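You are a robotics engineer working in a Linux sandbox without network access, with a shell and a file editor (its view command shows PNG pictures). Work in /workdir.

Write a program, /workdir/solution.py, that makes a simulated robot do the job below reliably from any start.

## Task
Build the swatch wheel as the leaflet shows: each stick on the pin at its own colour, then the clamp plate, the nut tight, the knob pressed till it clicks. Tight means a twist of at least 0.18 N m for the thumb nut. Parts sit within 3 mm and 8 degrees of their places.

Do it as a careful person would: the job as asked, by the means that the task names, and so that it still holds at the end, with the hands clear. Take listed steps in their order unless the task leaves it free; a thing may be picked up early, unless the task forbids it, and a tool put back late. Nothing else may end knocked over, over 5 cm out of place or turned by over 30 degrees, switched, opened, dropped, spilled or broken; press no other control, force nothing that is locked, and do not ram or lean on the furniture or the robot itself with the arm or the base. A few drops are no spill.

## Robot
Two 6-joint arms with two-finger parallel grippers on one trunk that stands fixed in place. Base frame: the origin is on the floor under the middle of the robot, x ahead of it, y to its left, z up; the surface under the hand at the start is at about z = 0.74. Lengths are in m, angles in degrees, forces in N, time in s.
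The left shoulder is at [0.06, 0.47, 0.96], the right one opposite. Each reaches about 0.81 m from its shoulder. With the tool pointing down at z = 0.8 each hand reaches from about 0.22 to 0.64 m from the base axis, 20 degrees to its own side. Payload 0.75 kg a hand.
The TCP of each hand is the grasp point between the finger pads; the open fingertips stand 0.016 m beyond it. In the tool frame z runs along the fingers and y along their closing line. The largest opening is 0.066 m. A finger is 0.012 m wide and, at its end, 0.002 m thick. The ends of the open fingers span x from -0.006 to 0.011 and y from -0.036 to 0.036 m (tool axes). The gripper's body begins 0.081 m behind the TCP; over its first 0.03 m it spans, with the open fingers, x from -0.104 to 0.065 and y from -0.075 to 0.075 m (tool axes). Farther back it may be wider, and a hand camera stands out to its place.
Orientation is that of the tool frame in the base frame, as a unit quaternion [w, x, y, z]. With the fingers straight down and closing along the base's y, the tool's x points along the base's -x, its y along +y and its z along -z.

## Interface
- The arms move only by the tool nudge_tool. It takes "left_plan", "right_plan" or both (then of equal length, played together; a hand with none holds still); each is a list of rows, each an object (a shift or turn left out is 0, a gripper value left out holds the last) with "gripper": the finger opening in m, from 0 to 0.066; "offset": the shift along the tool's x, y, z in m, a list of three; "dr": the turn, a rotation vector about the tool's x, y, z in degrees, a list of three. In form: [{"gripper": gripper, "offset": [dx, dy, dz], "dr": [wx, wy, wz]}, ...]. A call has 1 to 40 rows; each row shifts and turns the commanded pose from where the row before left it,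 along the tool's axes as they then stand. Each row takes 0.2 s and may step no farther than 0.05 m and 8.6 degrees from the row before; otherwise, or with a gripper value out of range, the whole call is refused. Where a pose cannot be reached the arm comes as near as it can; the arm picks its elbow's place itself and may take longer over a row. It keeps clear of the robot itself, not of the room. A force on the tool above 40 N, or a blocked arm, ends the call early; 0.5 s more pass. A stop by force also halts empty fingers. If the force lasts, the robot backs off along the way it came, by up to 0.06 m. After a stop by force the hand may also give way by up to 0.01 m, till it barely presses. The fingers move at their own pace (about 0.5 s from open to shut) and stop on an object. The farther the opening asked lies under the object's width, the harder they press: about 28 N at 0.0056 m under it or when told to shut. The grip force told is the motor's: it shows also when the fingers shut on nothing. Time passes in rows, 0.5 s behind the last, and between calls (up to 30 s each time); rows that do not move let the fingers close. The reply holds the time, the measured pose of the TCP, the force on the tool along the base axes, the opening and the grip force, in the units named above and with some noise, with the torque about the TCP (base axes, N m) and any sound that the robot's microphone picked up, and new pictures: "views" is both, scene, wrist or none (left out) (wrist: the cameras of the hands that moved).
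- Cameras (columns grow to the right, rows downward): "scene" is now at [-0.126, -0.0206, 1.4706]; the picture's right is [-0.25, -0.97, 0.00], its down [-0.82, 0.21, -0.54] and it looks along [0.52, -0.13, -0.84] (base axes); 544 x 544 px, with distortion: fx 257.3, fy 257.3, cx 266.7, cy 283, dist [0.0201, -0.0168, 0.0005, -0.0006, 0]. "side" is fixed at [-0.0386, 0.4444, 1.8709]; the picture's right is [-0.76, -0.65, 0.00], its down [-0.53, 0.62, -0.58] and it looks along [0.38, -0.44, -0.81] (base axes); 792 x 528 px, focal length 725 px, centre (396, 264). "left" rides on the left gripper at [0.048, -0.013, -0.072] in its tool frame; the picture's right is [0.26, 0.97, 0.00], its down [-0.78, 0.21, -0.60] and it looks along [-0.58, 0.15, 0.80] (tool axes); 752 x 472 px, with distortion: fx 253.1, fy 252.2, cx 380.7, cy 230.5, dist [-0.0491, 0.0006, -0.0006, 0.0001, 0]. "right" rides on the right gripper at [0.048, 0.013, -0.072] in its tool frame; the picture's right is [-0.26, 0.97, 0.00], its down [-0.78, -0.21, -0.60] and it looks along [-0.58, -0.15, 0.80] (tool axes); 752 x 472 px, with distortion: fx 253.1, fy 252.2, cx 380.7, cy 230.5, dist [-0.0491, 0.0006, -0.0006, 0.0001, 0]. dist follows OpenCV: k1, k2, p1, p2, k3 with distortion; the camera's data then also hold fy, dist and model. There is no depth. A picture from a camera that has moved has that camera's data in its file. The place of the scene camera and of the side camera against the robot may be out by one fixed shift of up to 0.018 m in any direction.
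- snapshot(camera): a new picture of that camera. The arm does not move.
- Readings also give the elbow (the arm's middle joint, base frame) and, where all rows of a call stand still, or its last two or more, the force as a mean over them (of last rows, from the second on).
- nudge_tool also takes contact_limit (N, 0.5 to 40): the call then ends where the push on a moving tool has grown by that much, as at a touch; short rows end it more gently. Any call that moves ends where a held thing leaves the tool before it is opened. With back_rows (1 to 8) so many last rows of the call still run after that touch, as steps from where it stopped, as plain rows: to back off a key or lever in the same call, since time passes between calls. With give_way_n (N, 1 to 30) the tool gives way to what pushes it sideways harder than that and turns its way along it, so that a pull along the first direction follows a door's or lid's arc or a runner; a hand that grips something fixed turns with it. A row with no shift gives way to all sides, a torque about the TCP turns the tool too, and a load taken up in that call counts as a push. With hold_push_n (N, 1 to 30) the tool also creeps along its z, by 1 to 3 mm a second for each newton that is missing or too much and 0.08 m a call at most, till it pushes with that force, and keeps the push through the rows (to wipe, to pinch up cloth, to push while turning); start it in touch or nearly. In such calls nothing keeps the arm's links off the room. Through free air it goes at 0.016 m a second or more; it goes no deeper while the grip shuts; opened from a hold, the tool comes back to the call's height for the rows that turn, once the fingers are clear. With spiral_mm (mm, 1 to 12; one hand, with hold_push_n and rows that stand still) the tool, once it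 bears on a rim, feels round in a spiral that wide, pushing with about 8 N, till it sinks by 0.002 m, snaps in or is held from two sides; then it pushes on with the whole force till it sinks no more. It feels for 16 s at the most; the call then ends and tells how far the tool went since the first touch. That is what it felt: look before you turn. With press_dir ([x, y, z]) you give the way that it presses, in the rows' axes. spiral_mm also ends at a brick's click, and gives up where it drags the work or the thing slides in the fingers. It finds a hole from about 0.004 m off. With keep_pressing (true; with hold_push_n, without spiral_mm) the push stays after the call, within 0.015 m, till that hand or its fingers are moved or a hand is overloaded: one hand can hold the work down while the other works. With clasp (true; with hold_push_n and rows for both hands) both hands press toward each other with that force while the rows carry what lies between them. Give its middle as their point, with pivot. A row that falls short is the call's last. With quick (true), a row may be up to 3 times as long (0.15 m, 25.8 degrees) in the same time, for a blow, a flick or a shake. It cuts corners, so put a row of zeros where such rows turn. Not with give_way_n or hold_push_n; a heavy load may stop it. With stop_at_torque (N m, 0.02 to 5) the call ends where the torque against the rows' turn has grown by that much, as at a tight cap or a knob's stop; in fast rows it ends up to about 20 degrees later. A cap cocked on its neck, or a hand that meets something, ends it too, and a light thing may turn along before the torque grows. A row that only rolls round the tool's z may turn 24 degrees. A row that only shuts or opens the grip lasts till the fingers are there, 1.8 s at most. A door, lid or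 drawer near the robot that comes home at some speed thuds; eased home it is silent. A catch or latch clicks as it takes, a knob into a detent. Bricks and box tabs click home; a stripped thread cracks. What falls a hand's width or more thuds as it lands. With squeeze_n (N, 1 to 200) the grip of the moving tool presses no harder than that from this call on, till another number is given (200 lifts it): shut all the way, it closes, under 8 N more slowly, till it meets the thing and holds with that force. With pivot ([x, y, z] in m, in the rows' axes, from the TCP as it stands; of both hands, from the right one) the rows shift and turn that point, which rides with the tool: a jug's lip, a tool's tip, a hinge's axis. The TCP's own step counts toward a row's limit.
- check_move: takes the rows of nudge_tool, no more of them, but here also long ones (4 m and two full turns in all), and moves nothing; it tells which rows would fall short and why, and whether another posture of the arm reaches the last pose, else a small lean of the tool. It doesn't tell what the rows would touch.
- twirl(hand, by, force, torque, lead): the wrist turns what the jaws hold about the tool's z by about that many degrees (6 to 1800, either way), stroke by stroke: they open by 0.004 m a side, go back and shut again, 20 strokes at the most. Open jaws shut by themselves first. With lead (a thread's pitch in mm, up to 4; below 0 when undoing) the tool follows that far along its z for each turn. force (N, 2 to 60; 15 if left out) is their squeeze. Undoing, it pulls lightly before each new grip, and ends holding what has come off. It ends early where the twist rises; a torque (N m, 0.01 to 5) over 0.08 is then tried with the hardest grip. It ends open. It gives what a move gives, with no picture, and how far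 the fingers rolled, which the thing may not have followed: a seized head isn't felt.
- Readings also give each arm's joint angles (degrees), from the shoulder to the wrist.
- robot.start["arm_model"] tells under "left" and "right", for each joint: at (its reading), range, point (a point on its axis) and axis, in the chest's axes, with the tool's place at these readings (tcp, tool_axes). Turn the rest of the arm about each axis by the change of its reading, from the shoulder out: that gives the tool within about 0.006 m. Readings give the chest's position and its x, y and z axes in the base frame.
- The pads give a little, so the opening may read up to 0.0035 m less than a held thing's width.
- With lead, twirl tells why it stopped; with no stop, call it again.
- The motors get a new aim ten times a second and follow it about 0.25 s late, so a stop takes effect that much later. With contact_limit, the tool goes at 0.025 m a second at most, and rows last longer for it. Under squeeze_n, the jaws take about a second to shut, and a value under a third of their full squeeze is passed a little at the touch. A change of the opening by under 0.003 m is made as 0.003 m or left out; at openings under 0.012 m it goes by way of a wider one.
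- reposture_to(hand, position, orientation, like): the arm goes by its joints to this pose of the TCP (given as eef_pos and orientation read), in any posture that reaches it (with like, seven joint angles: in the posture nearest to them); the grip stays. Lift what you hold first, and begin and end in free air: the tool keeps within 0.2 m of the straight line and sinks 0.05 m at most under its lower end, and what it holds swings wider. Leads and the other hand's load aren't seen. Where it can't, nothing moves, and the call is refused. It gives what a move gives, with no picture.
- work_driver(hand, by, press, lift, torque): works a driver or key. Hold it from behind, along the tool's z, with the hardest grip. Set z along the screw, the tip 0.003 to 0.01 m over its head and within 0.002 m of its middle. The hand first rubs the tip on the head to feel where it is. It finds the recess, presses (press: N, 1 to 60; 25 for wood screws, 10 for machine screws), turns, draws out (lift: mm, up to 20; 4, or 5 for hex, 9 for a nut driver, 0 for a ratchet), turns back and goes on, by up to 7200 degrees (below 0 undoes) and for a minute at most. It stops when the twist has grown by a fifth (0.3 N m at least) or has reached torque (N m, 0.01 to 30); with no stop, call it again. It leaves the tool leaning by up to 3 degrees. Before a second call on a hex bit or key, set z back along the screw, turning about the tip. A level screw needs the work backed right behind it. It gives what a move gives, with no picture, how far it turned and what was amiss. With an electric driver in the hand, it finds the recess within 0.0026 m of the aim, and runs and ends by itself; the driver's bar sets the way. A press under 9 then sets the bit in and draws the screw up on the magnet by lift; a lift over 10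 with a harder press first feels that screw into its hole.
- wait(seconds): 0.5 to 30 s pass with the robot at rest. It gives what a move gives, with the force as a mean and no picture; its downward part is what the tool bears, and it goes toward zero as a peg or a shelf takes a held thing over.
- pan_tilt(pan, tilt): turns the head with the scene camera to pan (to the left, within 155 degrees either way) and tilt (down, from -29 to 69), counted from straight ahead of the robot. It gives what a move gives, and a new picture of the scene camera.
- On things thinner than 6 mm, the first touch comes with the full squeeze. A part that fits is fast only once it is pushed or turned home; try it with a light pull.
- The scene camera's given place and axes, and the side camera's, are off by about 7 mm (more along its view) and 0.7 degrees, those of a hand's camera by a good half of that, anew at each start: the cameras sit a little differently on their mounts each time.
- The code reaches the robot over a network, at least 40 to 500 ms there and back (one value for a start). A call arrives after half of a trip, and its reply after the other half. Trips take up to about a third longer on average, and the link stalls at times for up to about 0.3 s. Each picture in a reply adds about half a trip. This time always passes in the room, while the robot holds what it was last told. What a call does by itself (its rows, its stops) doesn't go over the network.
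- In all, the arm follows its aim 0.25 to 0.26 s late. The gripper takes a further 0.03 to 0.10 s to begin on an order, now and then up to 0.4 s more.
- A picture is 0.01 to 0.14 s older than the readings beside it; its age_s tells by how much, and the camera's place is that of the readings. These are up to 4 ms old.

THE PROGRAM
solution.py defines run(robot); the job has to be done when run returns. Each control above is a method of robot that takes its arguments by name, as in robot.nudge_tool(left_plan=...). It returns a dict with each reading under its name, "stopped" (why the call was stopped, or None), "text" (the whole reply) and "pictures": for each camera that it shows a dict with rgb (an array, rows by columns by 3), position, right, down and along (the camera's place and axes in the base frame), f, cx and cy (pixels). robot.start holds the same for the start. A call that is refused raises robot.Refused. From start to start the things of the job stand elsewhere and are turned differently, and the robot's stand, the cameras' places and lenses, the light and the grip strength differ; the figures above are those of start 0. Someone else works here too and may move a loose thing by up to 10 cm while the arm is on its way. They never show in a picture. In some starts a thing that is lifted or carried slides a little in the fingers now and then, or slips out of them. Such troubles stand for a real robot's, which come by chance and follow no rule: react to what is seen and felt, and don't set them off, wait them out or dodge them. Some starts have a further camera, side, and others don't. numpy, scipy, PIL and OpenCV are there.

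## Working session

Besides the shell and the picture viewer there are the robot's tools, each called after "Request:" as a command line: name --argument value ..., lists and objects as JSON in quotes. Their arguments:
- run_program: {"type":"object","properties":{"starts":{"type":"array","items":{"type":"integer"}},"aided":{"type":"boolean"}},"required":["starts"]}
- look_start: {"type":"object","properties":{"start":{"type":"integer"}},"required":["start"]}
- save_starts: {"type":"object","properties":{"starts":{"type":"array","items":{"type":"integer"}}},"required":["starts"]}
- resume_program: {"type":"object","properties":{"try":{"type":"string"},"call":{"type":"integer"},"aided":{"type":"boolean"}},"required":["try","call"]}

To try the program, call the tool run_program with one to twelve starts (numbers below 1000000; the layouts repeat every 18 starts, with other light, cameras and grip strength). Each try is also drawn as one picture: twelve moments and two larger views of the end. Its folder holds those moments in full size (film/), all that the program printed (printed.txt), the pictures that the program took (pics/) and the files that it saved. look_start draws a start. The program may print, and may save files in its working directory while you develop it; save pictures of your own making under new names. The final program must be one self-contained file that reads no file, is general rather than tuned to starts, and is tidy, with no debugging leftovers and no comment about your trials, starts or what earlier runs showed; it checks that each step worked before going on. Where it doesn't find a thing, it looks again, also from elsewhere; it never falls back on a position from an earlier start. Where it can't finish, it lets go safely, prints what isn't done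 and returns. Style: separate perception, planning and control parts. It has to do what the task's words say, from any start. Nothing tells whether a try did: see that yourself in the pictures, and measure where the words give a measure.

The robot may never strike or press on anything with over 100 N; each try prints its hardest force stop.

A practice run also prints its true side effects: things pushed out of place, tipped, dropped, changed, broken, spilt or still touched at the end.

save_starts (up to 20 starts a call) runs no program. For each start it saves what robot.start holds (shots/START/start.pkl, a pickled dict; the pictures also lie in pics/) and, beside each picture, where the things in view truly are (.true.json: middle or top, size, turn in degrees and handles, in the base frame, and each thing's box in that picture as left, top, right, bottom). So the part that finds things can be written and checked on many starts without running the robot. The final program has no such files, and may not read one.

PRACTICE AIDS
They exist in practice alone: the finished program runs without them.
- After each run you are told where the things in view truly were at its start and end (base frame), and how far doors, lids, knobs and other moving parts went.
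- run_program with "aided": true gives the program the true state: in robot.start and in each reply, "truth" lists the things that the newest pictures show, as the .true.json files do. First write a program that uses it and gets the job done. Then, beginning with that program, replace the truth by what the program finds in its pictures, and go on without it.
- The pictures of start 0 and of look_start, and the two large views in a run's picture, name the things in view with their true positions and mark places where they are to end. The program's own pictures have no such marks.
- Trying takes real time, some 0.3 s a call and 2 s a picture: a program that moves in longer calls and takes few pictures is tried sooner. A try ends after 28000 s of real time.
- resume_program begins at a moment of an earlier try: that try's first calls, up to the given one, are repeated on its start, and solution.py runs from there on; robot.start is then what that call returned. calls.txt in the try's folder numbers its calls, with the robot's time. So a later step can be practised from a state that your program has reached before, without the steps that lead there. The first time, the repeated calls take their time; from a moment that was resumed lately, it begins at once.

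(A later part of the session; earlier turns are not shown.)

```bash
cd /workdir; cat src/c4_round.py src/d_kinematics.py
```

```text
# ---- The plate, the nut and the knob -------------------------------------------------

def ring_mean(image, inner, outer):
    """The mean over a ring about each cell; the radii are counted in cells."""
    radius = np.hypot(*np.mgrid[-int(outer):int(outer) + 1, -int(outer):int(outer) + 1])
    kernel = ((radius >= inner) & (radius <= outer)).astype(np.float32)
    return cv2.filter2D(image, -1, kernel / kernel.sum(), borderType=cv2.BORDER_REPLICATE)


def bore_score(colours, radius):
    """How much each cell of a millimetre plan looks like a dark hole in an even disc, and that disc's colour."""
    light = np.log(colours.max(2) + 10)
    face = ring_mean(light, 5.5, radius - 2)
    spread = np.sqrt(np.maximum(ring_mean(light ** 2, 5.5, radius - 2) - face ** 2, 0))
    return np.minimum(face - ring_mean(light, 0, 2), 1.0) - 3 * spread, ring_mean(colours, 5.5, radius - 2)


def warmth(colours):
    return (colours[..., 0] - colours[..., 2]) / (colours[..., 0] + colours[..., 2] + 20)


def is_magenta(colours):
    red, green, blue = np.moveaxis(colours, -1, 0)
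    return (red > 1.9 * green + 10) & (blue > 1.25 * green) & (red > 1.25 * blue)


class RoundPart:
    """What the three have in common. Each is sought in the level plane at its height sighted, and
    tried at each of its yaws. Of its outline the share likeness has to show where it lies loose, and
    the share support on the post; there it may lean by about play. The fingertips may go down to its
    height grip_floor."""

    opening, likeness, play = 0.05, 0.6, 1

    def __str__(self):
        return self.name

    @staticmethod
    def channel(view):
        return view.hues

    def find(self, view, near, span):
        """The part, standing upright within span of a place, or None."""
        points, colours, seen = view.plan(near + UP * self.sighted, span + 0.025, MM)
        score = self.score(colours) * seen * (norm((points - near)[..., :2]) < span)
        best = None
        for row, column in peaks_of((score * (score > 0.15)).astype(np.float32), 4, 8):
            ray = points[row, column] - view.eye
            for lift in (0, -5 * MM, 5 * MM, -10 * MM):
                guess = flat(points[row, column] + ray * lift / ray[2] - UP * self.sighted)
                fit = self.refit(view, guess, (0.005, 0.005, 0.005, 1.5, 1.5, 10))
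                level = abs(fit.pose[2, 3] - near[2]) < 0.02
                if level and fit.count >= 20 and fit.support > (best.support if best else self.likeness):
                    best = fit
                if best and best.support > 0.85:
                    return best
        return best

    def refit(self, view, guess, doubt=(0.002, 0.002, 0.002, 2, 2, 10)):
        channel = self.channel(view)
        fits = [fit_outline(view, channel, self.contrast, self.outline, guess @ turn(z=yaw), doubt, (6, 4, 3, 2, 2))
                for yaw in self.yaws]
        return max(fits, key=lambda fit: fit.merit)


class Plate(RoundPart):
    name, height, sighted, yaws = "clamp plate", PLATE_HEIGHT, PLATE_HEIGHT, (0,)
    contrast, support, width, grip_floor = 0.025, 0.45, 2 * BOSS_RADIUS, PLATE_THICKNESS

    @staticmethod
    def solids(t):
        return [drum_solid(t, PLATE_RADIUS, PLATE_THICKNESS / 2, PLATE_THICKNESS),
                drum_solid(t, BOSS_RADIUS, 0, PLATE_HEIGHT)]

    @staticmethod
    def channel(view):
        yellowness = np.log((view.rgb[..., 1] + 15) / (view.rgb[..., 2] + 15))
        return np.dstack([view.hues, 0.2 * yellowness])

    @staticmethod
    def score(colours):
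        score, face = bore_score(colours, BOSS_RADIUS / MM)
        return score * np.clip(warmth(face) / 0.25, 0, 1)

    @staticmethod
    def outline(eye):
        return joined([round_edge(PLATE_RADIUS, PLATE_THICKNESS, 1, np.arange(0, 360, 6)),
                       round_edge(BOSS_RADIUS, PLATE_HEIGHT, 1, np.arange(0, 360, 15)),
                       round_edge(BORE, PLATE_HEIGHT, 1, np.arange(0, 360, 15))])


class Nut(RoundPart):
    name, height, sighted, yaws = "thumb nut", NUT_HEIGHT, NUT_HEIGHT, (0, 10, 20)
    contrast, support, width, grip_floor = 0.015, 0.62, 2 * NUT_RADIUS, 0.0

    @staticmethod
    def solids(t):
        return [drum_solid(t, NUT_RADIUS + MM, 0, NUT_HEIGHT)]

    @staticmethod
    def score(colours):
        score, face = bore_score(colours, NUT_RADIUS / MM)
        return score * np.clip((0.35 - warmth(face)) / 0.1, 0, 1)

    @staticmethod
    def outline(eye):
        flats = [level_edges(polar(NUT_RADIUS, angle) + polar(np.array([-2.2, 0, 2.2]) * MM, angle + 90, NUT_HEIGHT),
                             polar(1, angle)) for angle in range(0, 360, 30)]
        return joined(flats + [round_edge(BORE, NUT_HEIGHT, 1, np.arange(0, 360, 20))])


class Knob(RoundPart):
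    name, height, sighted, yaws = "gem knob", KNOB_HEIGHT, KNOB_GIRDLE, (0, 15, 30)
    contrast, support, width, grip_floor = 0.02, 0.55, 2 * KNOB_RADIUS, 6 * MM
    likeness, play = 0.72, 7

    @staticmethod
    def solids(t):
        return [drum_solid(t, KNOB_RADIUS + MM, 0, KNOB_HEIGHT)]

    @staticmethod
    def channel(view):
        return view.hues * np.float32([1, 1, 1, 4])

    @staticmethod
    def score(colours):
        magenta = is_magenta(colours).astype(np.float32)
        return ring_mean(magenta, 0, 10) - 2 * ring_mean(magenta, 16, 20)

    @staticmethod
    def outline(eye):
        """The silhouette of the eight-sided stem and gem, and the edges between the facets of its crown."""
        rings = polar(KNOB_RINGS[:, :1], np.arange(0, 360, 45), KNOB_RINGS[:, 1:])
        edges = [silhouette([np.vstack(rings[:2]), np.vstack(rings[1:])], eye, 1.5 * MM)]
        girdle, top = rings[-2:]
        normals = unit(np.cross(np.roll(girdle, -1, 0) - girdle, top - girdle))
        shown = (normals * unit(eye - girdle)).sum(1) > 0.25
        for k in np.nonzero(shown)[0]:
            edges.append(straight_edge(top[k], top[(k + 1) % 8], normals[k] * [1, 1, 0], 4)[:, 1:-1])
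            if shown[k - 1]:
                edges.append(straight_edge(top[k], girdle[k], normals[k] - normals[k - 1], 6)[:, 1:-1])
        return joined(edges)

    def refit(self, view, guess, *doubt):
        """Edges alone are also found on the nut and the wheel, so the colour has to be right."""
        fit = super().refit(view, guess, *doubt)
        face = apply(fit.pose, polar(np.array([[3], [6], [9]]) * MM, np.arange(0, 360, 30), KNOB_GIRDLE))
        return fit if is_magenta(view.colours(face)).mean() > 0.4 else Fit(fit.pose, 0.0, 0, -np.inf)


def height_on_post(view, wheel, part, heights):
    """How far over the hub a round part is seen to sit on the post, about one of some heights; or None."""
    doubt = (MM / 2, MM / 2, 0.004, part.play, part.play, 10)
    fit = max((part.refit(view, wheel @ shift(z=height), doubt) for height in heights), key=lambda fit: fit.merit)
    place = inverse(wheel) @ fit.pose
    on_post = norm(place[:2, 3]) < 2 * MM and tilt_of(place) < 4 + 2 * part.play
    return place[2, 3] if on_post and fit.count >= 20 and fit.support > part.support else None


# ---- A part in the hand ---------------------------------------------------------------

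def slip_cost(slide, sink, pitch):
    """The merit that it takes to believe in a slip."""
    return 1.5 * np.sqrt((slide / (3 * MM)) ** 2 + (sink / (2 * MM)) ** 2 + (pitch / 6) ** 2)


def slip_guesses(view, part, tool, hold):
    """Of all ways to slide and tip between the pads, those that lay a part's outline on the strongest edges."""
    edges = part.outline(apply(inverse(tool @ hold), view.eye))
    across = view.lay_out(tool @ hold, edges)[2]
    channel = cv2.GaussianBlur(part.channel(view), (0, 0), 0.7)
    moves = np.array([(slide, 0, sink) for slide in np.arange(-7, 7.1, 0.5) for sink in range(-4, 8)]) * MM
    guesses = []
    for pitch in np.arange(-24, 24.1, 1.5):
        tipped = GRIP @ turn(y=pitch) @ inverse(GRIP) @ hold
        points = apply(tool, apply(tipped, edges[0]) + moves[:, None])
        pixels = view.project(points)
        strength = norm(view.sample(channel, pixels + across) - view.sample(channel, pixels - across))
        merits = (merit_of(strength, part.contrast) * view.sees(points)).sum(1)
        merits -= slip_cost(moves[:, 0], moves[:, 2], pitch)
        guesses.append((merits.max(), tool @ shift(*moves[merits.argmax()]) @ tipped))
    return [guess for _, guess in sorted(guesses, key=lambda pair: -pair[0])[:3]]


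def held_pose(view, part, tool, hold):
    """A part's pose in the tool frame, sought about its last one; or None. A round part keeps its yaw."""
    def unturned(t):
        return t if isinstance(part, Stick) else t @ turn(z=-heading((inverse(tool @ hold) @ t)[:3, 0]))

    def worth(fit):
        slip = inverse(tool @ GRIP) @ unturned(fit.pose) @ inverse(hold) @ GRIP
        return fit.merit - slip_cost(slip[0, 3], slip[2, 3], rotvec(slip)[1])

    first = part.refit(view, tool @ hold)
    others = [part.refit(view, guess) for guess in slip_guesses(view, part, tool, inverse(tool) @ first.pose)]
    best = max([first] + others, key=worth)
    return inverse(tool) @ unturned(best.pose) if best.count >= 14 and best.support > 0.55 else None


# ======================================================================================
# Planning: what an arm can reach, and how
# ======================================================================================

class Kinematics:
    """Waist, shoulder, elbow, forearm roll, wrist pitch and wrist roll of one arm."""

    JOINTS = [0, 1, 3, 4, 5, 6]
    GRIPPER_MIDDLE, GRIPPER_RADIUS = (0.014, 0, -0.115), 0.092
    BODY_EDGE = (0.151, 0.881)      # x and z of the body's upper front edge

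    def __init__(self, start, side):
        model = start["arm_model"][side]
        chest = pose(np.array(start["chest axes"]).T, start["chest position"])
        self.home = np.array(model["at"])[self.JOINTS]
        self.range = np.array(model["range"])[self.JOINTS]
        self.points = apply(chest, model["point"])[self.JOINTS]
        self.axes = unit(np.array(model["axis"])[self.JOINTS] @ chest[:3, :3].T)
        self.tool = chest @ pose(Rotation.from_matrix(np.array(model["tool_axes"]).T).as_matrix(), model["tcp"])
        self.shoulder = self.points[1]

    def _chain(self, q):
        rotations = Rotation.from_rotvec(self.axes * (q - self.home)[:, None], degrees=True).as_matrix()
        t, axes, points = np.eye(4), [], []
        for axis, point, rotation in zip(self.axes, self.points, rotations):
            axes.append(t[:3, :3] @ axis)
            points.append(apply(t, point))
            t = t @ pose(rotation, point - rotation @ point)
        t = t @ self.tool
        return t, np.hstack([np.cross(axes, t[:3, 3] - np.array(points)), axes]).T

    def forward(self, q):
        return self._chain(q)[0]

    def solve(self, target, seed):
        """The joint angles nearest to seed that give the pose, or None."""
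        q = np.array(seed, float)
        for _ in range(30):
            t, jacobian = self._chain(q)
            move, rotation = difference(target, t)
            error = np.r_[move, np.radians(rotation)]
            if np.abs(error).max() < 1e-6:
                return q
            step = np.degrees(np.linalg.solve(jacobian.T @ jacobian + 1e-6 * np.eye(6), jacobian.T @ error))
            q += step * min(1.0, 25.0 / np.abs(step).max())
        return None

    def posture(self, target):
        """The elbow-up posture for a pose, or None."""
        waist = self.bearing(target[:3, 3] - 0.2 * target[:3, 2]) - self.bearing(self.points[5])
        seed = np.array([self.home[0] + waist * np.sign(self.axes[0, 2]), 35.0, 75.0, 0.0, 70.0, 0.0])
        seed[5] = rotvec(inverse(self.forward(seed)) @ target)[2] * np.sign(self.axes[5] @ self.tool[:3, 2])
        q = self.solve(target, seed)
        if q is not None:
            q[5] = wrap(q[5])
        return q

    def bearing(self, point):
        return heading(point - self.shoulder)

    def room(self, target):
        """How far the posture for a pose stays inside the joints' useful ranges; the wrist's roll needs least.

        Two millimetres between the gripper and the robot's own body count as a degree.
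        """
        q = self.posture(target)
        if q is None:
            return -90.0
        low = np.maximum(self.range[:, 0], [-175, -30, 27, -75, 16, -175])
        high = np.minimum(self.range[:, 1], [175, 70, 135, 75, 126, 175])
        clearance = norm(np.maximum(apply(target, self.GRIPPER_MIDDLE)[::2] - self.BODY_EDGE, 0)) - self.GRIPPER_RADIUS
        return float(min((np.minimum(q - low, high - q) * [1, 1, 1, 1, 1, 4]).min(), clearance / (2 * MM)))


def fingers_down(position, yaw):
    """A tool pose with its x axis, the camera's side, toward yaw."""
    return flat(position, yaw) @ turn(x=180)


def leaning(t, toward, lean):
    """The pose tipped about its origin, so that the fingertips swing toward a heading."""
    return displaced(t, 0, polar(lean, toward - 90))


TRAVEL_HEIGHT = TABLE + 0.135
HOVER = 0.04
AMPLE = 7.0             # with so many degrees of room in its joints, an arm needs no better posture
BENCH = 0.31            # at this x the wheel is clear of the robot and the boards, and both hands reach it upright
SHORT_WAY = 0.011       # the wheel is not drawn by less than this
STICK_GRIP = 23 * MM    # from a stick's hole to where it is held
STROKE = 300            # how far the wrist turns the nut with one grip
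# Where a hole is tried, one place after another, about where its peg is thought to be.
SEEKING = polar(np.array([0, 0, 0, 0.9, 0.9, 0.9, 0.9, 0.9, 0.9, 1.7, 1.7, 1.7, 1.7]) * MM, 137.5 * np.arange(13))
PAD = shift(-4 * MM, 0, -16 * MM)       # from the middle of the fingertips' ends to the TCP
NUT_HOLD = shift(z=0.011) @ turn(x=180)     # the nut in the tool frame, while it is turned


def headroom(arm, t):
    """The room that the joints have at a pose and above it."""
    return -1.0 if t is None else min(arm.room(t), arm.room(raised(t, HOVER)))


def first_good(candidates, room, enough=AMPLE):
    """The first candidate with enough room; else the one with clearly the most, or None if none has any."""
    best, most = None, 0.0
    for candidate in candidates:
        value = room(candidate)
        if value >= enough:
            return candidate
        if value > most:
            best, most = candidate, value + 0.5
    return best


def roomiest(arm, candidates, enough=AMPLE):
    return first_good(candidates, lambda t: headroom(arm, t), enough)


def overhead(arm, t):
    """The pose lifted to the travel height, and drawn in as far as that needs."""
    lifted = raised(t, max(TRAVEL_HEIGHT - t[2, 3], 0))
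    inward = polar(-1, arm.kin.bearing(t[:3, 3]))
    drawn = [displaced(lifted, inward * distance) for distance in (0, 0.015, 0.03, 0.05)]
    return max(drawn, key=lambda t: min(round(arm.room(t) / 3), 5))


def parking(arm):
    return fingers_down([0.35, 0.46 * arm.sign, TRAVEL_HEIGHT + 0.02], 180)


def viewpoint(arm, spot, distance, swivel=0.0):
    """A tool pose from which the camera sees a spot clear of the fingers."""
    bearing = arm.kin.bearing(spot)
    sight = arm.mount[:3, 3] + distance * unit(np.array([-0.2, 0.05 * arm.sign, 1.0]))
    poses = (leaning(fingers_down(spot, bearing + 180 + swivel), bearing, lean) @ shift(*-sight)
             for lean in (0, 8, 16, 24, 32, 40, -10, -20))
    return roomiest(arm, (raised(t, max(TRAVEL_HEIGHT - t[2, 3], 0)) for t in poses), 5)


def search_spots(near):
    """Places all over the table's reachable part, the nearest first."""
    spots = [np.array([x, y, BOARD]) for x in (0.26, 0.38, 0.5, 0.61) for y in np.arange(-0.5, 0.51, 0.2)]
    return sorted(spots, key=lambda spot: norm(spot - near))


def supply_spots(part):
    """Where the search for a part begins: the sticks are laid out in front of the round parts."""
    return [np.array([0.485 if isinstance(part, Stick) else 0.6, y, BOARD + 4 * MM]) for y in (-0.24, -0.4, 0.18, 0.34)]


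def stick_grip(stick, lean=0.0, twist=0.0):
    """Across the shaft, with the camera over the hole and the fingertips a little under the underside."""
    tips = stick @ shift(STICK_GRIP, 0, (5 * np.sin(np.radians(abs(lean))) - 6) * MM)
    return tips @ turn(z=twist) @ turn(y=180 + lean) @ PAD


def round_grip(part, place, toward, lean, swivel=0.0):
    """From above with the part's axis through the TCP, the fingertips swung toward a heading."""
    middle = place + UP * (part.grip_floor + 7 * MM)
    depth = 16 * MM - (4.5 * MM - 9 * MM * np.sin(np.radians(lean))) / np.cos(np.radians(lean))
    return leaning(fingers_down(middle, toward + 180 + swivel), toward, lean) @ shift(z=-depth)


def grips_for(arm, part, t):
    """The ways in which an arm can take a part that lies at a pose, the handiest first."""
    if isinstance(part, Stick):
        stick = flat(t[:3, 3], heading(t[:3, 0])) if tilt_of(t) < 6 else t
        grips = [roomiest(arm, (stick_grip(stick, lean, twist) for twist in (0, 3, -3, 6, -6, 8, -8)))
                 for lean in (0, 3, -3, 6, -6, 9, -9, 12, 15, 18, 21, 24)]
    else:
        bearing = arm.kin.bearing(t[:3, 3])
        grips = [roomiest(arm, (round_grip(part, t[:3, 3], bearing, lean) for lean in range(0, 40, 3)))]
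    rooms = [headroom(arm, grip) for grip in grips]
    return [grip for grip, room in zip(grips, rooms) if room > 0 and room >= min(4, max(rooms))]


def grip_for(arm, part, t, wheel):
    """The handiest grip that also leaves room to thread the part onto the wheel; None if it cannot be taken."""
    grips = grips_for(arm, part, t)
    best = first_good(grips, lambda grip: room_to_thread(arm, wheel, part, expected_hold(part, grip, t)))
    return grips[0] if grips and best is None else best


def expected_hold(part, grip, t):
    """A part's pose in the tool frame once the closing fingers have lined it up."""
    hold = inverse(grip) @ t
    if isinstance(part, Stick):
        along = hold[:3, 0]
        hold = pose(rot([0, np.degrees(np.arctan2(-along[2], along[0])), 0]), hold[:3, 3])
    hold[1, 3] = 0.0
    return hold


def drag_goal(wheel, place):
    """From between the boards the wheel is first drawn nearly straight back; a turn allows for the arm's give."""
    (move, (_, _, yaw)), back = difference(place, wheel), wheel[0, 3] - place[0, 3]
    aside = np.clip(move[1], -back / 4, back / 4) if back > 0.06 else move[1]
    return displaced(wheel, [-back, aside, 0], UP * (yaw + np.clip(yaw, -3, 3)) * (back < 0.15))


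def post_grip(arm, wheel, height, goal):
    """Across the post so that a finger pushes it toward the goal, as nearly as the reach allows."""
    middle = wheel[:3, 3] + UP * height
    bearing = arm.kin.bearing(middle)
    aside = (heading(goal[:3, 3] - middle) - bearing) % 180 - 90
    ways = [(bearing + share * aside, lean) for share in (1, 0.75, 0.5, 0) for lean in range(0, 45, 4)]
    return roomiest(arm, (leaning(fingers_down(middle, toward + 180), toward, lean) @ shift(-3.5 * MM)
                          for toward, lean in ways + [(bearing, lean) for lean in (48, 52, 56)]), 5)


def rim_grip(arm, wheel):
    """Straight down across the rim, between the places of two sticks."""
    middles = apply(wheel, polar((RIM_INNER + RIM_OUTER) / 2, np.arange(18, 360, 36), -5.5 * MM))
    return roomiest(arm, (fingers_down(middle, heading(middle - wheel[:3, 3]) + 90 * arm.sign) @ PAD
                          for middle in sorted(middles, key=lambda middle: norm(middle - arm.kin.shoulder))))


def wheel_grip(arm, wheel, goal, fitted):
    """The grip for moving the wheel to a goal, and the width there. The post would slip in a mere turn."""
    if norm((goal - wheel)[:2, 3]) < SHORT_WAY:
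        return rim_grip(arm, wheel), RIM_OUTER - RIM_INNER
    if Nut.name in fitted:
        return post_grip(arm, wheel, NUT_SEAT + 0.017, goal), Nut.width
    if Plate.name in fitted:
        return post_grip(arm, wheel, 0.031, goal), Plate.width
    return post_grip(arm, wheel, 0.027, goal), 2 * POST_RADIUS


def drag_route(arm, wheel, goal):
    """The tool poses that take the gripped wheel toward a goal, as far as they can be reached."""
    (move, rotation), grip, route = difference(goal, wheel), inverse(wheel) @ arm.pose, []
    for share in np.linspace(0, 1, int(max(norm(move) / 0.012, norm(rotation) / 4)) + 2)[1:]:
        t = displaced(wheel, share * move * [1, 1, 0], share * rotation) @ grip
        if arm.room(t) < 2 and len(route) > 2:
            break
        route.append(t)
    return route


def upright_holds(arm, place, hold):
    """Tool poses that hold a part upright at a place, the handiest first."""
    yaw = arm.kin.bearing(place) + 180 - heading(inverse(hold)[:3, 0])
    return [flat(place, yaw + swivel) @ inverse(hold) for swivel in (0, 25, -25, 50, -50, 80, -80, 110, -110)]


def threading_pose(arm, wheel, part, hold):
    """The tool pose that holds a part on the tip of its pin or post, or None."""
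    if isinstance(part, Stick):
        return roomiest(arm, [wheel @ seat(part.name) @ shift(z=PIN_HEIGHT) @ inverse(hold)])
    return roomiest(arm, upright_holds(arm, wheel[:3, 3] + UP * POST_HEIGHT, hold))


def room_to_thread(arm, wheel, part, hold):
    return headroom(arm, threading_pose(arm, wheel, part, hold))


def turning_grip(arm, wheel, height):
    """Straight down about the nut at a height, with the wrist wound back for a stroke."""
    return flat(wheel[:3, 3] + UP * height, arm.kin.bearing(wheel[:3, 3]) + 180 + STROKE / 2) @ inverse(NUT_HOLD)


def pressing_pose(arm, wheel):
    """With the shut fingertips on the knob's top."""
    top = wheel[:3, 3] + UP * (KNOB_SEAT + KNOB_HEIGHT)
    return fingers_down(top, arm.kin.bearing(top) + 180) @ PAD


def room_for(tasks, wheel):
    """The least room that the arms have for threading; a task is an arm, a part, and the holds to choose from."""
    least = AMPLE
    for arm, part, holds in tasks:
        most = -1.0
        for hold in holds:
            most = max(most, room_to_thread(arm, wheel, part, hold))
            if most >= least:
                break
        least = min(least, most)
        if least <= 0:
            break
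    return least


def bench_place(tasks, wheel):
    """A pose for the wheel, other than the one it has, that suits the tasks; None if there is none."""
    ways = sorted(product((0, 20), (0, 12, -12, 28, -28, 55, -55), (0, 8, -8, 16, -16, 24, -24)),
                  key=lambda way: np.abs(way).sum())
    places = [flat([BENCH + x * MM, y * MM, wheel[2, 3]], heading(wheel[:3, 0]) + yaw) for x, y, yaw in ways]
    places = [place for place, (_, _, yaw) in zip(places, ways) if yaw or norm((place - wheel)[:2, 3]) > SHORT_WAY]
    return first_good(places, lambda place: room_for(tasks, place))
```

```bash
cd /workdir; cat src/e_arm.py
```

```text
# ======================================================================================
# Control: one arm with its hand and camera
# ======================================================================================

class Mishap(Exception):
    """A step went wrong in a way that another attempt may mend."""


class Refusal(Mishap):
    """The robot did not take a call, and nothing moved."""


class Arm:
    """Moves are given as true tool poses.

    The joints stick within a dead band, so each command leads its goal by what the joints
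    trail in that direction. The readings are off by some millimetres and turned by a few
    degrees; that offset and that skew are measured from what the camera sees.
    """

    TRAIL = np.array([[-0.1, -2.6, -0.7, -0.2, -0.2, -0.25], [0.1, -0.45, 0.0, 0.25, 0.15, 0.25]])
    DRIFT = np.array([0.15, 0.9, 0.4, 0.3, 0.3, 0.3])
    RUN_UP = np.array([0.6, 0.9, 1.3, 0.9, -1.6, 1.2])

    def __init__(self, robot, side):
        self.robot, self.side, self.sign = robot, side, 1 if side == "left" else -1
        self.held, self.hold, self.heard_click = None, None, False
        self.kin = Kinematics(robot.start, side)
        self.offset, self.skew, self.levelled_at = np.zeros(3), np.zeros(3), None
        self.gain, self.trail = 1.0, self.TRAIL.copy()
        self._read(robot.start)
        self.aim = self.reading
        self.mount = inverse(self.reading) @ camera_pose(robot.start["pictures"][side])

    # ---- Readings

    def _read(self, reply):
        self.reading = quaternion_pose(reply[self.side + "_eef_pos"], reply[self.side + "_orientation"])
        angles = np.array(reply[self.side + "_joint angles"])[self.kin.JOINTS]
        q = self.kin.solve(self.reading, angles)
        self.q = q if q is not None and np.abs(q - angles).max() < 3 else angles
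        self.gap = reply[self.side + "_finger_gap"]
        self.squeeze = reply[self.side + "_grasp_force"]
        self.push = -np.dot(reply[self.side + "_force"], self.reading[:3, 2])
        self.twist = -np.dot(reply[self.side + "_ft_torque"], self.reading[:3, 2])

    def _skew_at(self, position):
        return rot([0, 0, self.kin.bearing(position)]) @ self.skew

    @property
    def pose(self):
        return displaced(self.reading, self.offset, self._skew_at(self.reading[:3, 3]))

    def as_read(self, t):
        return displaced(t, -self.offset, -self._skew_at(t[:3, 3] - self.offset))

    @property
    def skew_doubt(self):
        """The skew holds only about the posture in which it was measured."""
        change = np.inf if self.levelled_at is None else norm((self.q - self.levelled_at)[1:5])
        return min(0.2 + (change / 35) ** 2, 5.0)

    def level_by(self, fit):
        """Corrects the skew by a thing that is known to stand level, and gives that thing's pose anew."""
        in_tool = inverse(self.pose) @ fit.pose
        self.skew += rot([0, 0, -self.kin.bearing(self.reading[:3, 3])]) @ rotvec(righting(fit.pose[:3, 2]))
        if fit.count >= 120 and fit.support > 0.7:
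            self.levelled_at = self.q
        t = self.pose @ in_tool
        return flat(t[:3, 3], heading(t[:3, 0]))

    def align(self, tool, seen, true):
        """Corrects the readings by a thing that was seen from a tool pose, and whose true pose is given."""
        yaw = UP * difference(true, seen)[1]
        self.skew += yaw
        self.offset += true[:3, 3] - apply(displaced(tool, 0, yaw) @ inverse(tool), seen[:3, 3])

    def room(self, t):
        return self.kin.room(self.as_read(t))

    def call(self, name, **arguments):
        try:
            reply = getattr(self.robot, name)(**arguments)
        except self.robot.Refused as refusal:
            raise Refusal(f"{name} was refused: {refusal}") from None
        if self.side + "_eef_pos" in reply:
            self._read(reply)
        if reply["stopped"] or "out of reach" in reply["text"]:
            self.aim = self.reading
        self.heard_click |= any(sound in str(reply.get("heard")) for sound in ("snap", "click"))
        return reply

    def picture(self):
        return self.call("snapshot", camera=self.side)["pictures"][self.side]

    def look(self):
        t = self.pose
        view = View(self.picture(), t @ self.mount, self.gain)
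        return view.behind(*(apply(t, solid) for solid in finger_solids(self.gap)))

    def as_now(self, view):
        """The latest view, placed by the skew as it has been corrected since."""
        return view.placed(self.pose @ self.mount)

    # ---- Moves

    def _joints_for(self, t):
        q = self.kin.posture(self.as_read(t))
        if q is None or (q < self.kin.range[:, 0]).any() or (q > self.kin.range[:, 1]).any():
            raise Mishap("a place is out of reach")
        return q

    def _line(self, start, end, step):
        """Postures that take the tool straight from one posture to another."""
        a, b = self.kin.forward(start), self.kin.forward(end)
        rolled = self.kin.forward(np.r_[end[:5], start[5]])
        swing = abs(end[5] - start[5]) + norm(difference(rolled, a)[1])
        count = int(np.ceil(max(norm(b[:3, 3] - a[:3, 3]) / step, swing / 8.0, 1)))
        path = []
        for share in np.arange(1, count) / count:
            q = start + share * (end - start)
            straight = self.kin.solve(pose(self.kin.forward(q)[:3, :3], a[:3, 3] + share * (b - a)[:3, 3]), q)
            path.append(q if straight is None else straight)
        return path + [end]

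    def _rows(self, commands):
        rows = []
        for command in commands:
            move, rotation = difference(command, self.aim)
            count = int(np.ceil(max(norm(move) / 0.049, norm(rotation) / 8.5, 1)))
            for _ in range(count):
                before, self.aim = self.aim, displaced(self.aim, move / count, rotation / count)
                step = inverse(before) @ self.aim
                rows.append({"offset": step[:3, 3].tolist(), "dr": rotvec(step).tolist()})
        return rows

    def send(self, rows, **options):
        for first in range(0, len(rows), 40):
            reply = self.call("nudge_tool", **{self.side + "_plan": rows[first:first + 40]}, **options)
            if reply["stopped"]:
                raise Mishap(reply["stopped"])
        return reply

    def _drive(self, path, gap=None):
        """Runs through postures; where a joint turns about, its slack is taken up first."""
        q, commands = self.q, []
        commanded = self.kin.solve(self.aim, q)
        lead = self.trail.mean(0) if commanded is None else commanded - q
        for goal in path:
            step = goal - q
            needed = np.where(np.abs(step) > 0.03, np.where(step > 0, self.trail[1], self.trail[0]), lead)
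            if not commands and np.abs(needed - lead).max() > 0.5:
                commands.append(q + lead + 0.85 * (needed - lead))
            q, lead = goal, needed
            commands.append(q + lead)
        limits = self.kin.range + [0.05, -0.05]
        rows = self._rows([self.kin.forward(np.clip(c, limits[:, 0], limits[:, 1])) for c in commands])
        if gap is not None:
            rows[0]["gripper"] = gap
        return self.send(rows + [{}])

    def _path(self, targets, step):
        path = [self.q]
        for target in targets:
            path += self._line(path[-1], self._joints_for(target), step)
        return path[1:]

    def move(self, *targets, step=0.04, gap=None):
        """Goes straight from target to target."""
        return self._drive(self._path(targets, step), gap)

    def nudge(self, move, step=0.004, **options):
        """Shifts the command as it stands, so that the joints stay loaded as they are."""
        count = int(np.ceil(norm(move) / step))
        return self.send(self._rows([displaced(self.aim, move * k / count) for k in range(1, count + 1)]) + [{}],
                         **options)

    def lower(self, target, point=(0, 0, 0), push=5 * MM):
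        """Comes down the last of the way in steps, and tells how far short it stayed; push limits the pressing."""
        allowed = self.miss(target, point)[2] + push
        for share in (0.7, 1.0, 1.0):
            height = self.miss(target, point)[2]
            step = min(max(share * height, height - 3 * MM), allowed)
            if height < MM or step < 0.5 * MM:
                break
            self.nudge(-UP * step)
            allowed -= step
        return self.miss(target, point)[2]

    def feel_down(self, target, point):
        """Comes down in short steps to a height, or till it touches lightly."""
        free, height = max(self.push, 2.5), self.miss(target, point)[2]
        for _ in range(10):
            self.nudge(-UP * 1.8 * MM)
            before, height = height, self.miss(target, point)[2]
            if height < 0.5 * MM or (before - height < MM and self.push > free + 2.5):
                break

    def relax(self):
        """Takes the command back to where the arm is, so that it barely presses."""
        self.send(self._rows([self.kin.forward(self.q + self.trail.mean(0))]) + [{}])

    def press(self, point, most, shove=0.0):
        """Pushes a point of the tool down harder step by step, till a click is heard or a force is reached.

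        If it has not clicked by then, a shove follows; the stop on force is its normal end.
        """
        start = self.pose
        with suppress(Mishap):
            for _ in range(14):
                if self.heard_click or self.push > most:
                    break
                self.nudge(-UP * 4 * MM - 0.5 * self.miss(start, point) * [1, 1, 0], step=0.005)
            if shove and not self.heard_click:
                self.nudge(-UP * shove, step=shove / 2)
        self.relax()

    def roll(self, angle, **options):
        """Turns the wrist alone, clockwise as seen from above; tells whether it went all the way."""
        aim, start, count = self.aim, self.q[5], int(np.ceil(max(abs(angle), 1) / 24))
        self.aim = aim @ turn(z=angle)
        rows = [{"dr": [0, 0, angle / count]}] * count + [{}]
        stopped = self.call("nudge_tool", **{self.side + "_plan": rows}, **options)["stopped"]
        if stopped:
            self.send(self._rows([aim @ turn(z=self.q[5] - start)]))
        return not stopped

    def rise(self, height):
        self.move(raised(self.pose, height), step=0.015)

    def fly(self, target):
        """Goes up to the travel height, and over to above the target."""
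        move, rotation = difference(target, self.pose)
        if norm(move[:2]) < 0.025 and norm(rotation) < 12 and self.pose[2, 3] > target[2, 3] - 0.01:
            return
        if self.pose[2, 3] < TRAVEL_HEIGHT - 0.01:
            self.move(raised(self.pose, min(0.03, TRAVEL_HEIGHT - self.pose[2, 3])), overhead(self, self.pose))
        self.swing(overhead(self, target))

    def swing(self, target):
        """Goes by the joints through free air; this also makes the commanded pose known exactly."""
        q = self._joints_for(target)
        command = self.kin.forward(q + self.trail[(q > self.q).astype(int), np.arange(6)])
        x, y, z, w = Rotation.from_matrix(command[:3, :3]).as_quat()
        try:
            reply = self.call("reposture_to", hand=self.side, position=command[:3, 3].tolist(),
                              orientation=[w, x, y, z], like=np.insert(q, 2, 0.0).tolist())
        except Refusal:
            self.move(target)
            return
        if reply["stopped"]:
            raise Mishap(reply["stopped"])
        self.aim = command

    def arrive(self, target, via=(), gap=None, step=0.04):
        """Comes to a pose with each joint from its own fixed side, which makes the end repeatable."""
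        goal = self._joints_for(target)
        start = goal - self.RUN_UP
        start[5] = np.clip(start[5], *self.kin.range[5])
        path = self._path(via, step)
        path += self._line(path[-1] if path else self.q, start - 0.2 * self.RUN_UP * [1, 1, 1, 1, 1, 0], step)
        self._drive(path + [start, start + 0.4 * self.RUN_UP, start + 0.75 * self.RUN_UP, goal], gap)
        used = (self.RUN_UP > 0).astype(int), np.arange(6)
        change = self.trail[used] - self.TRAIL[used] + 0.3 * np.clip(goal - self.q, -0.6, 0.6)
        self.trail[used] = self.TRAIL[used] + np.clip(change, -self.DRIFT, self.DRIFT)

    def miss(self, target, point=(0, 0, 0)):
        """How far a point of the tool is from where it would be at the target."""
        return apply(self.pose, point) - apply(target, point)

    def settle(self, target, within, point=(0, 0, 0), tries=5, **options):
        """Arrives again and again, till a point of the tool is that near its place sideways."""
        for _ in range(tries):
            self.arrive(target, **options)
            options = {}
            miss = self.miss(target, point)
            if norm(miss[:2]) < within and abs(miss[2]) < within + MM:
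                break

    # ---- Fingers

    def open(self, gap):
        self.held = None
        for _ in range(4):
            self.send([{"gripper": gap}])
            if abs(self.gap - gap) < 2 * MM:
                return
        raise Mishap("the fingers do not open")

    def close(self):
        self.send([{"gripper": 0.0}], squeeze_n=200)
        for _ in range(3):
            if self.squeeze < 10:
                self.send([{}])

    def ease_grip(self):
        self.send([{}], squeeze_n=5)

    def grips(self, width):
        return -4.5 * MM < self.gap - width < 2.5 * MM and self.squeeze > 10
```

```bash
cd /workdir; cat src/f_bench.py
```

```text
# ======================================================================================
# Control: finding, taking and moving things
# ======================================================================================

STICKS = [Stick(colour) for colour in COLOURS]
PLATE, NUT, KNOB = Plate(), Nut(), Knob()
PARTS = STICKS + [PLATE, NUT, KNOB]


class Bench:
    """Both arms, and what is known of the things on the table. One arm works while the other is parked."""

    def __init__(self, robot):
        self.robot = robot
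        self.arms = [Arm(robot, side) for side in ("left", "right")]
        self.working = None
        self.wheel = flat([0.56, 0.0, HUB_HEIGHT])
        self.wheel_known = False
        self.fitted = []        # the names of the parts on the wheel
        self.lying = {}         # the poses of the loose parts, as last seen
        self.hints = {}         # where to begin the search for a part that has gone astray

    def other(self, arm):
        return self.arms[1 - self.arms.index(arm)]

    def holder(self, part):
        return next((arm for arm in self.arms if arm.held is part), None)

    def nearer_arm(self, point):
        return min(self.arms, key=lambda arm: norm(point - arm.kin.shoulder))

    def travel(self, arm, target):
        if target is None:
            raise Mishap("a place is out of reach")
        if self.working is self.other(arm):
            self.working.fly(parking(self.working))
        self.working = arm
        arm.fly(target)

    def calibrate(self):
        """Measures each camera's place on its hand and the colour of its light, over the bare table."""
        for arm in sorted(self.arms, key=lambda arm: -arm.sign * arm.pose[1, 3]):
            nominal, mounts = arm.mount, [true_mount(self.robot.start["pictures"][arm.side], arm.mount, arm.gap)]
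            arm.open(WIDE_OPEN)
            for y, yaw in ((0.33, 90), (0.4, 120), (0.3, 60)):
                arm.swing(fingers_down([0.33, y * arm.sign, 0.86], yaw * arm.sign))
                picture = arm.picture()
                mounts.append(true_mount(picture, nominal, arm.gap))
                if mounts[-1] is not None:
                    break
            arm.mount = ([nominal] + [mount for mount in mounts if mount is not None])[-1]
            arm.gain = white_balance(picture, arm.pose @ arm.mount)
            arm.fly(parking(arm))

    # ---- The wheel

    def sight_wheel(self, arm, view):
        """Brings the wheel's pose up to date from a view; tells whether it was seen."""
        if arm.held:
            view = view.behind(*arm.held.solids(arm.pose @ arm.hold))
        fit = find_wheel(view, self.wheel, self.fitted, arm.skew_doubt, self.wheel_known)
        self.wheel_known = fit is not None
        if self.wheel_known:
            self.wheel = arm.level_by(fit)
        return self.wheel_known

    def locate_wheel(self, arm=None):
        """Looks at the wheel with an arm's camera, and searches for it if it is not where it was."""
        for index, spot in enumerate([self.wheel[:3, 3]] + search_spots(self.wheel[:3, 3])):
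            spot = np.r_[spot[:2], self.wheel[2, 3]]
            looker = arm if arm and index == 0 else self.nearer_arm(spot)
            target = viewpoint(looker, spot, 0.21)
            if target is not None:
                self.travel(looker, target)
                self.wheel = flat(spot, heading(self.wheel[:3, 0]))
                if self.sight_wheel(looker, looker.look()):
                    return
        raise Mishap("the wheel is nowhere to be seen")

    def see_wheel(self, arm, view=None):
        """Looks at the wheel from where the arm stands, and else from elsewhere; tells whether it had stayed put."""
        before = self.wheel
        if not self.sight_wheel(arm, view or arm.look()):
            self.locate_wheel(arm)
            return False
        move, rotation = difference(self.wheel, before)
        return norm(move[:2]) < 0.012 and abs(rotation[2]) < 8

    def views_of_wheel(self, arm):
        """Views that show the wheel: from where the arm stands, then from side after side."""
        for swivel in (None, 0, 90, -90):
            if swivel is not None:
                target = viewpoint(arm, self.wheel[:3, 3], 0.19, swivel)
                if target is None:
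                    continue
                self.travel(arm, target)
            view = arm.look()
            if self.sight_wheel(arm, view):
                yield arm.as_now(view)
            elif swivel is not None:
                self.locate_wheel(arm)

    def align_arms(self):
        """Corrects the readings so that both arms see the wheel at one place, and at its true height."""
        sights = []
        for arm in self.arms + self.arms[:1]:
            self.locate_wheel(arm)
            sights.append((self.working, self.working.pose, self.wheel))
        (_, _, first), (one, _, second), (other, _, third) = sights
        if one is other or norm((first - third)[:3, 3]) > 6 * MM:
            raise Mishap("the wheel has moved")
        move, rotation = difference(third, second)
        self.wheel = displaced(second, move / 2, rotation / 2)
        self.wheel[2, 3] = HUB_HEIGHT
        for arm, tool, seen in sights[1:]:
            arm.align(tool, seen, self.wheel)

    def move_wheel(self, goal):
        """Draws or turns the wheel toward a pose; slowly if it carries anything."""
        first = self.nearer_arm(self.wheel[:3, 3])
        for arm in (first, self.other(first)):
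            grip, width = wheel_grip(arm, self.wheel, goal, self.fitted)
            if grip is not None and not arm.held:
                break
        else:
            raise Mishap("the wheel stands out of reach")
        self.travel(arm, grip)
        arm.move(raised(grip, HOVER + 0.005), gap=0.05)
        before = self.wheel
        if not self.see_wheel(arm):
            return
        grip = self.wheel @ inverse(before) @ grip
        arm.move(raised(grip, HOVER), gap=width + 0.024)
        arm.move(grip, step=0.015)
        arm.close()
        if arm.grips(width):
            start, wheel, route = arm.pose, self.wheel, drag_route(arm, self.wheel, goal)
            try:
                arm.move(*route, step=0.004 if self.fitted else 0.013)
                arm.nudge(-0.6 * arm.miss(route[-1]) * [1, 1, 0])
            finally:
                moved = arm.pose @ inverse(start) @ wheel
                self.wheel, self.wheel_known = flat(np.r_[moved[:2, 3], wheel[2, 3]], heading(moved[:3, 0])), False
        arm.open(width + 0.024)
        arm.rise(HOVER + 0.005)
        arm.open(WIDE_OPEN)
        self.see_wheel(arm)

    def present_wheel(self, tasks, wanted=0):
        """Brings the wheel clear of the boards, and as far as may be to where the arms have room for the tasks."""
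        for moves in range(8):
            if not self.wheel_known:
                self.locate_wheel()
            clear = self.fitted or -0.012 < self.wheel[0, 3] - BENCH < 0.04
            room = room_for(tasks, self.wheel) if clear else -1.0
            if room > (wanted if moves < 4 else 0):
                return
            place = bench_place(tasks, self.wheel)
            if clear and (place is None or room_for(tasks, place) < max(room, 0) + 1):
                return
            if place is None:
                place = flat([BENCH, 0, self.wheel[2, 3]], heading(self.wheel[:3, 0]))
            self.move_wheel(drag_goal(self.wheel, place))
        if not clear:
            raise Mishap("the wheel cannot be drawn out")

    # ---- Loose parts

    def is_loose(self, part, t):
        """False for what is drawn on the leaflet behind the work, for the wheel's own sectors, and for the
        sticks on their pins."""
        seats = [self.wheel @ seat(name) for name in self.fitted if name in COLOURS and isinstance(part, Stick)]
        taken = any(norm(s[:2, 3] - t[:2, 3]) < 0.012 and norm(difference(s, t)[1]) < 15 for s in seats)
        inside = norm((t - self.wheel)[:2, 3]) < SECTOR_OUTER and t[2, 3] < HUB_HEIGHT - 0.015
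        return not taken and not inside and t[0, 3] < 0.69 and TABLE - 0.025 < t[2, 3] < HUB_HEIGHT + 0.04

    def sight(self, part, view, near, span):
        """Notes where a loose part lies if a view shows it; tells whether it does."""
        levels = [near[2]] + ([HUB_HEIGHT + 3 * MM] if norm((near - self.wheel[:3, 3])[:2]) < span + 0.06 else [])
        for level in levels:
            fit = part.find(view, np.r_[near[:2], level], span)
            if fit and self.is_loose(part, fit.pose):
                self.lying[part] = fit.pose
                return True
        return False

    def sight_at_seat(self, arm, part, view):
        """The same for a stick that was left at its pin, where it does not stand out from the wheel."""
        there = isinstance(part, Stick) and norm((self.lying[part] - self.wheel @ seat(part.name))[:3, 3]) < 0.02
        seen = there and self.sight_wheel(arm, view) and stick_at_seat(arm.as_now(view), self.wheel, part)
        if seen:
            self.lying[part] = seen[0]
        return bool(seen)

    def locate(self, part):
        """Looks from place after place till the part is found, and notes other parts on the way."""
        first = [self.hints[part]] if part in self.hints else supply_spots(part)
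        for swivel in (0, 70):
            for spot in first + search_spots(np.mean(first, 0)):
                if part in self.lying:
                    return
                arm = self.nearer_arm(spot)
                target = viewpoint(arm, spot, 0.22, swivel * arm.sign)
                if target is None:
                    continue
                self.travel(arm, target)
                view = arm.look()
                for sought in PARTS:
                    if sought not in self.lying and sought.name not in self.fitted and not self.holder(sought):
                        self.sight(sought, view, spot, 0.15)
        if part not in self.lying:
            raise Mishap(f"the {part} is nowhere to be seen")

    def forget(self, part, place):
        self.lying.pop(part, None)
        self.hints[part] = np.r_[place[:2], BOARD]

    def may_be_on_wheel(self, part):
        """Whether a part has left the hand about the wheel, on purpose or by slipping out."""
        gone = part in self.hints and part not in self.lying and not self.holder(part)
        return gone and norm((self.hints[part] - self.wheel[:3, 3])[:2]) < 0.15

    def note_fitted(self, part, fitted):
        self.fitted = [name for name in self.fitted if name != part.name] + [part.name] * fitted
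        self.forget(part, self.wheel[:3, 3])

    def taker(self, part):
        """The arm that is to take a part."""
        self.locate(part)
        first = self.nearer_arm(self.lying[part][:3, 3])
        for arm in (first, self.other(first)):
            if grips_for(arm, part, self.lying[part]):
                return arm
        self.forget(part, self.lying[part][:3, 3])
        raise Mishap(f"the {part} lies out of reach")

    def approach(self, arm, part):
        """Hovers over a part till it is seen where the hand expects it, and gives the grip."""
        for _ in range(4):
            place = self.lying[part][:3, 3]
            grip = grip_for(arm, part, self.lying[part], self.wheel)
            self.travel(arm, grip)
            arm.arrive(raised(grip, HOVER), gap=WIDE_OPEN)
            view = arm.look()
            seen = self.sight_at_seat(arm, part, view)
            if not (seen or self.sight(part, view, place, 0.03) or self.sight(part, view, place, 0.13)):
                break
            anew = grip_for(arm, part, self.lying[part], self.wheel)
            if anew is not None and norm(anew[:3, 3] - grip[:3, 3]) < 0.015 and norm(difference(anew, grip)[1]) < 12:
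                return anew
        self.forget(part, place)
        raise Mishap(f"the {part} is not where it was")

    def take(self, arm, part):
        grip = self.approach(arm, part)
        lying = self.lying[part]
        arm.settle(raised(grip, 0.018), 1.6 * MM, tries=3, gap=part.opening)
        if arm.lower(grip, push=3 * MM) > 2 * MM:
            arm.relax()
        arm.close()
        if not arm.grips(part.width):
            arm.open(part.opening)
            arm.rise(HOVER)
            raise Mishap(f"the fingers missed the {part}")
        arm.held, arm.hold = part, expected_hold(part, arm.pose, lying)
        self.forget(part, lying[:3, 3])
        arm.rise(0.03)
        self.check_hold(arm, arm.look())

    def check_hold(self, arm, view):
        """Measures anew how the part sits in the fingers, where it may have slid or tipped."""
        part = arm.held
        if not arm.grips(part.width):
            raise Mishap(f"the {part} has slipped out")
        hold = held_pose(view, part, arm.pose, arm.hold)
        if hold is not None:
            arm.hold = hold

    def set_down(self, arm):
        """Lays what the hand holds on a free spot of the table, close to its arm."""
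        part = arm.held
        others = np.array([t[:3, 3] for t in self.lying.values()] + [self.wheel[:3, 3]])
        spots = [np.array([x, y * arm.sign, TABLE]) for x, y in ((0.37, 0.27), (0.36, 0.36), (0.28, 0.24))]
        spot = max(spots, key=lambda spot: min(norm((others - spot)[:, :2]).min(), 0.08))
        target = roomiest(arm, upright_holds(arm, spot, arm.hold))
        self.travel(arm, target)
        arm.arrive(raised(target, 0.015))
        arm.lower(raised(target, -4 * MM), push=3 * MM)
        self.lying[part] = arm.pose @ arm.hold
        arm.open(part.opening)
        arm.rise(HOVER)
```

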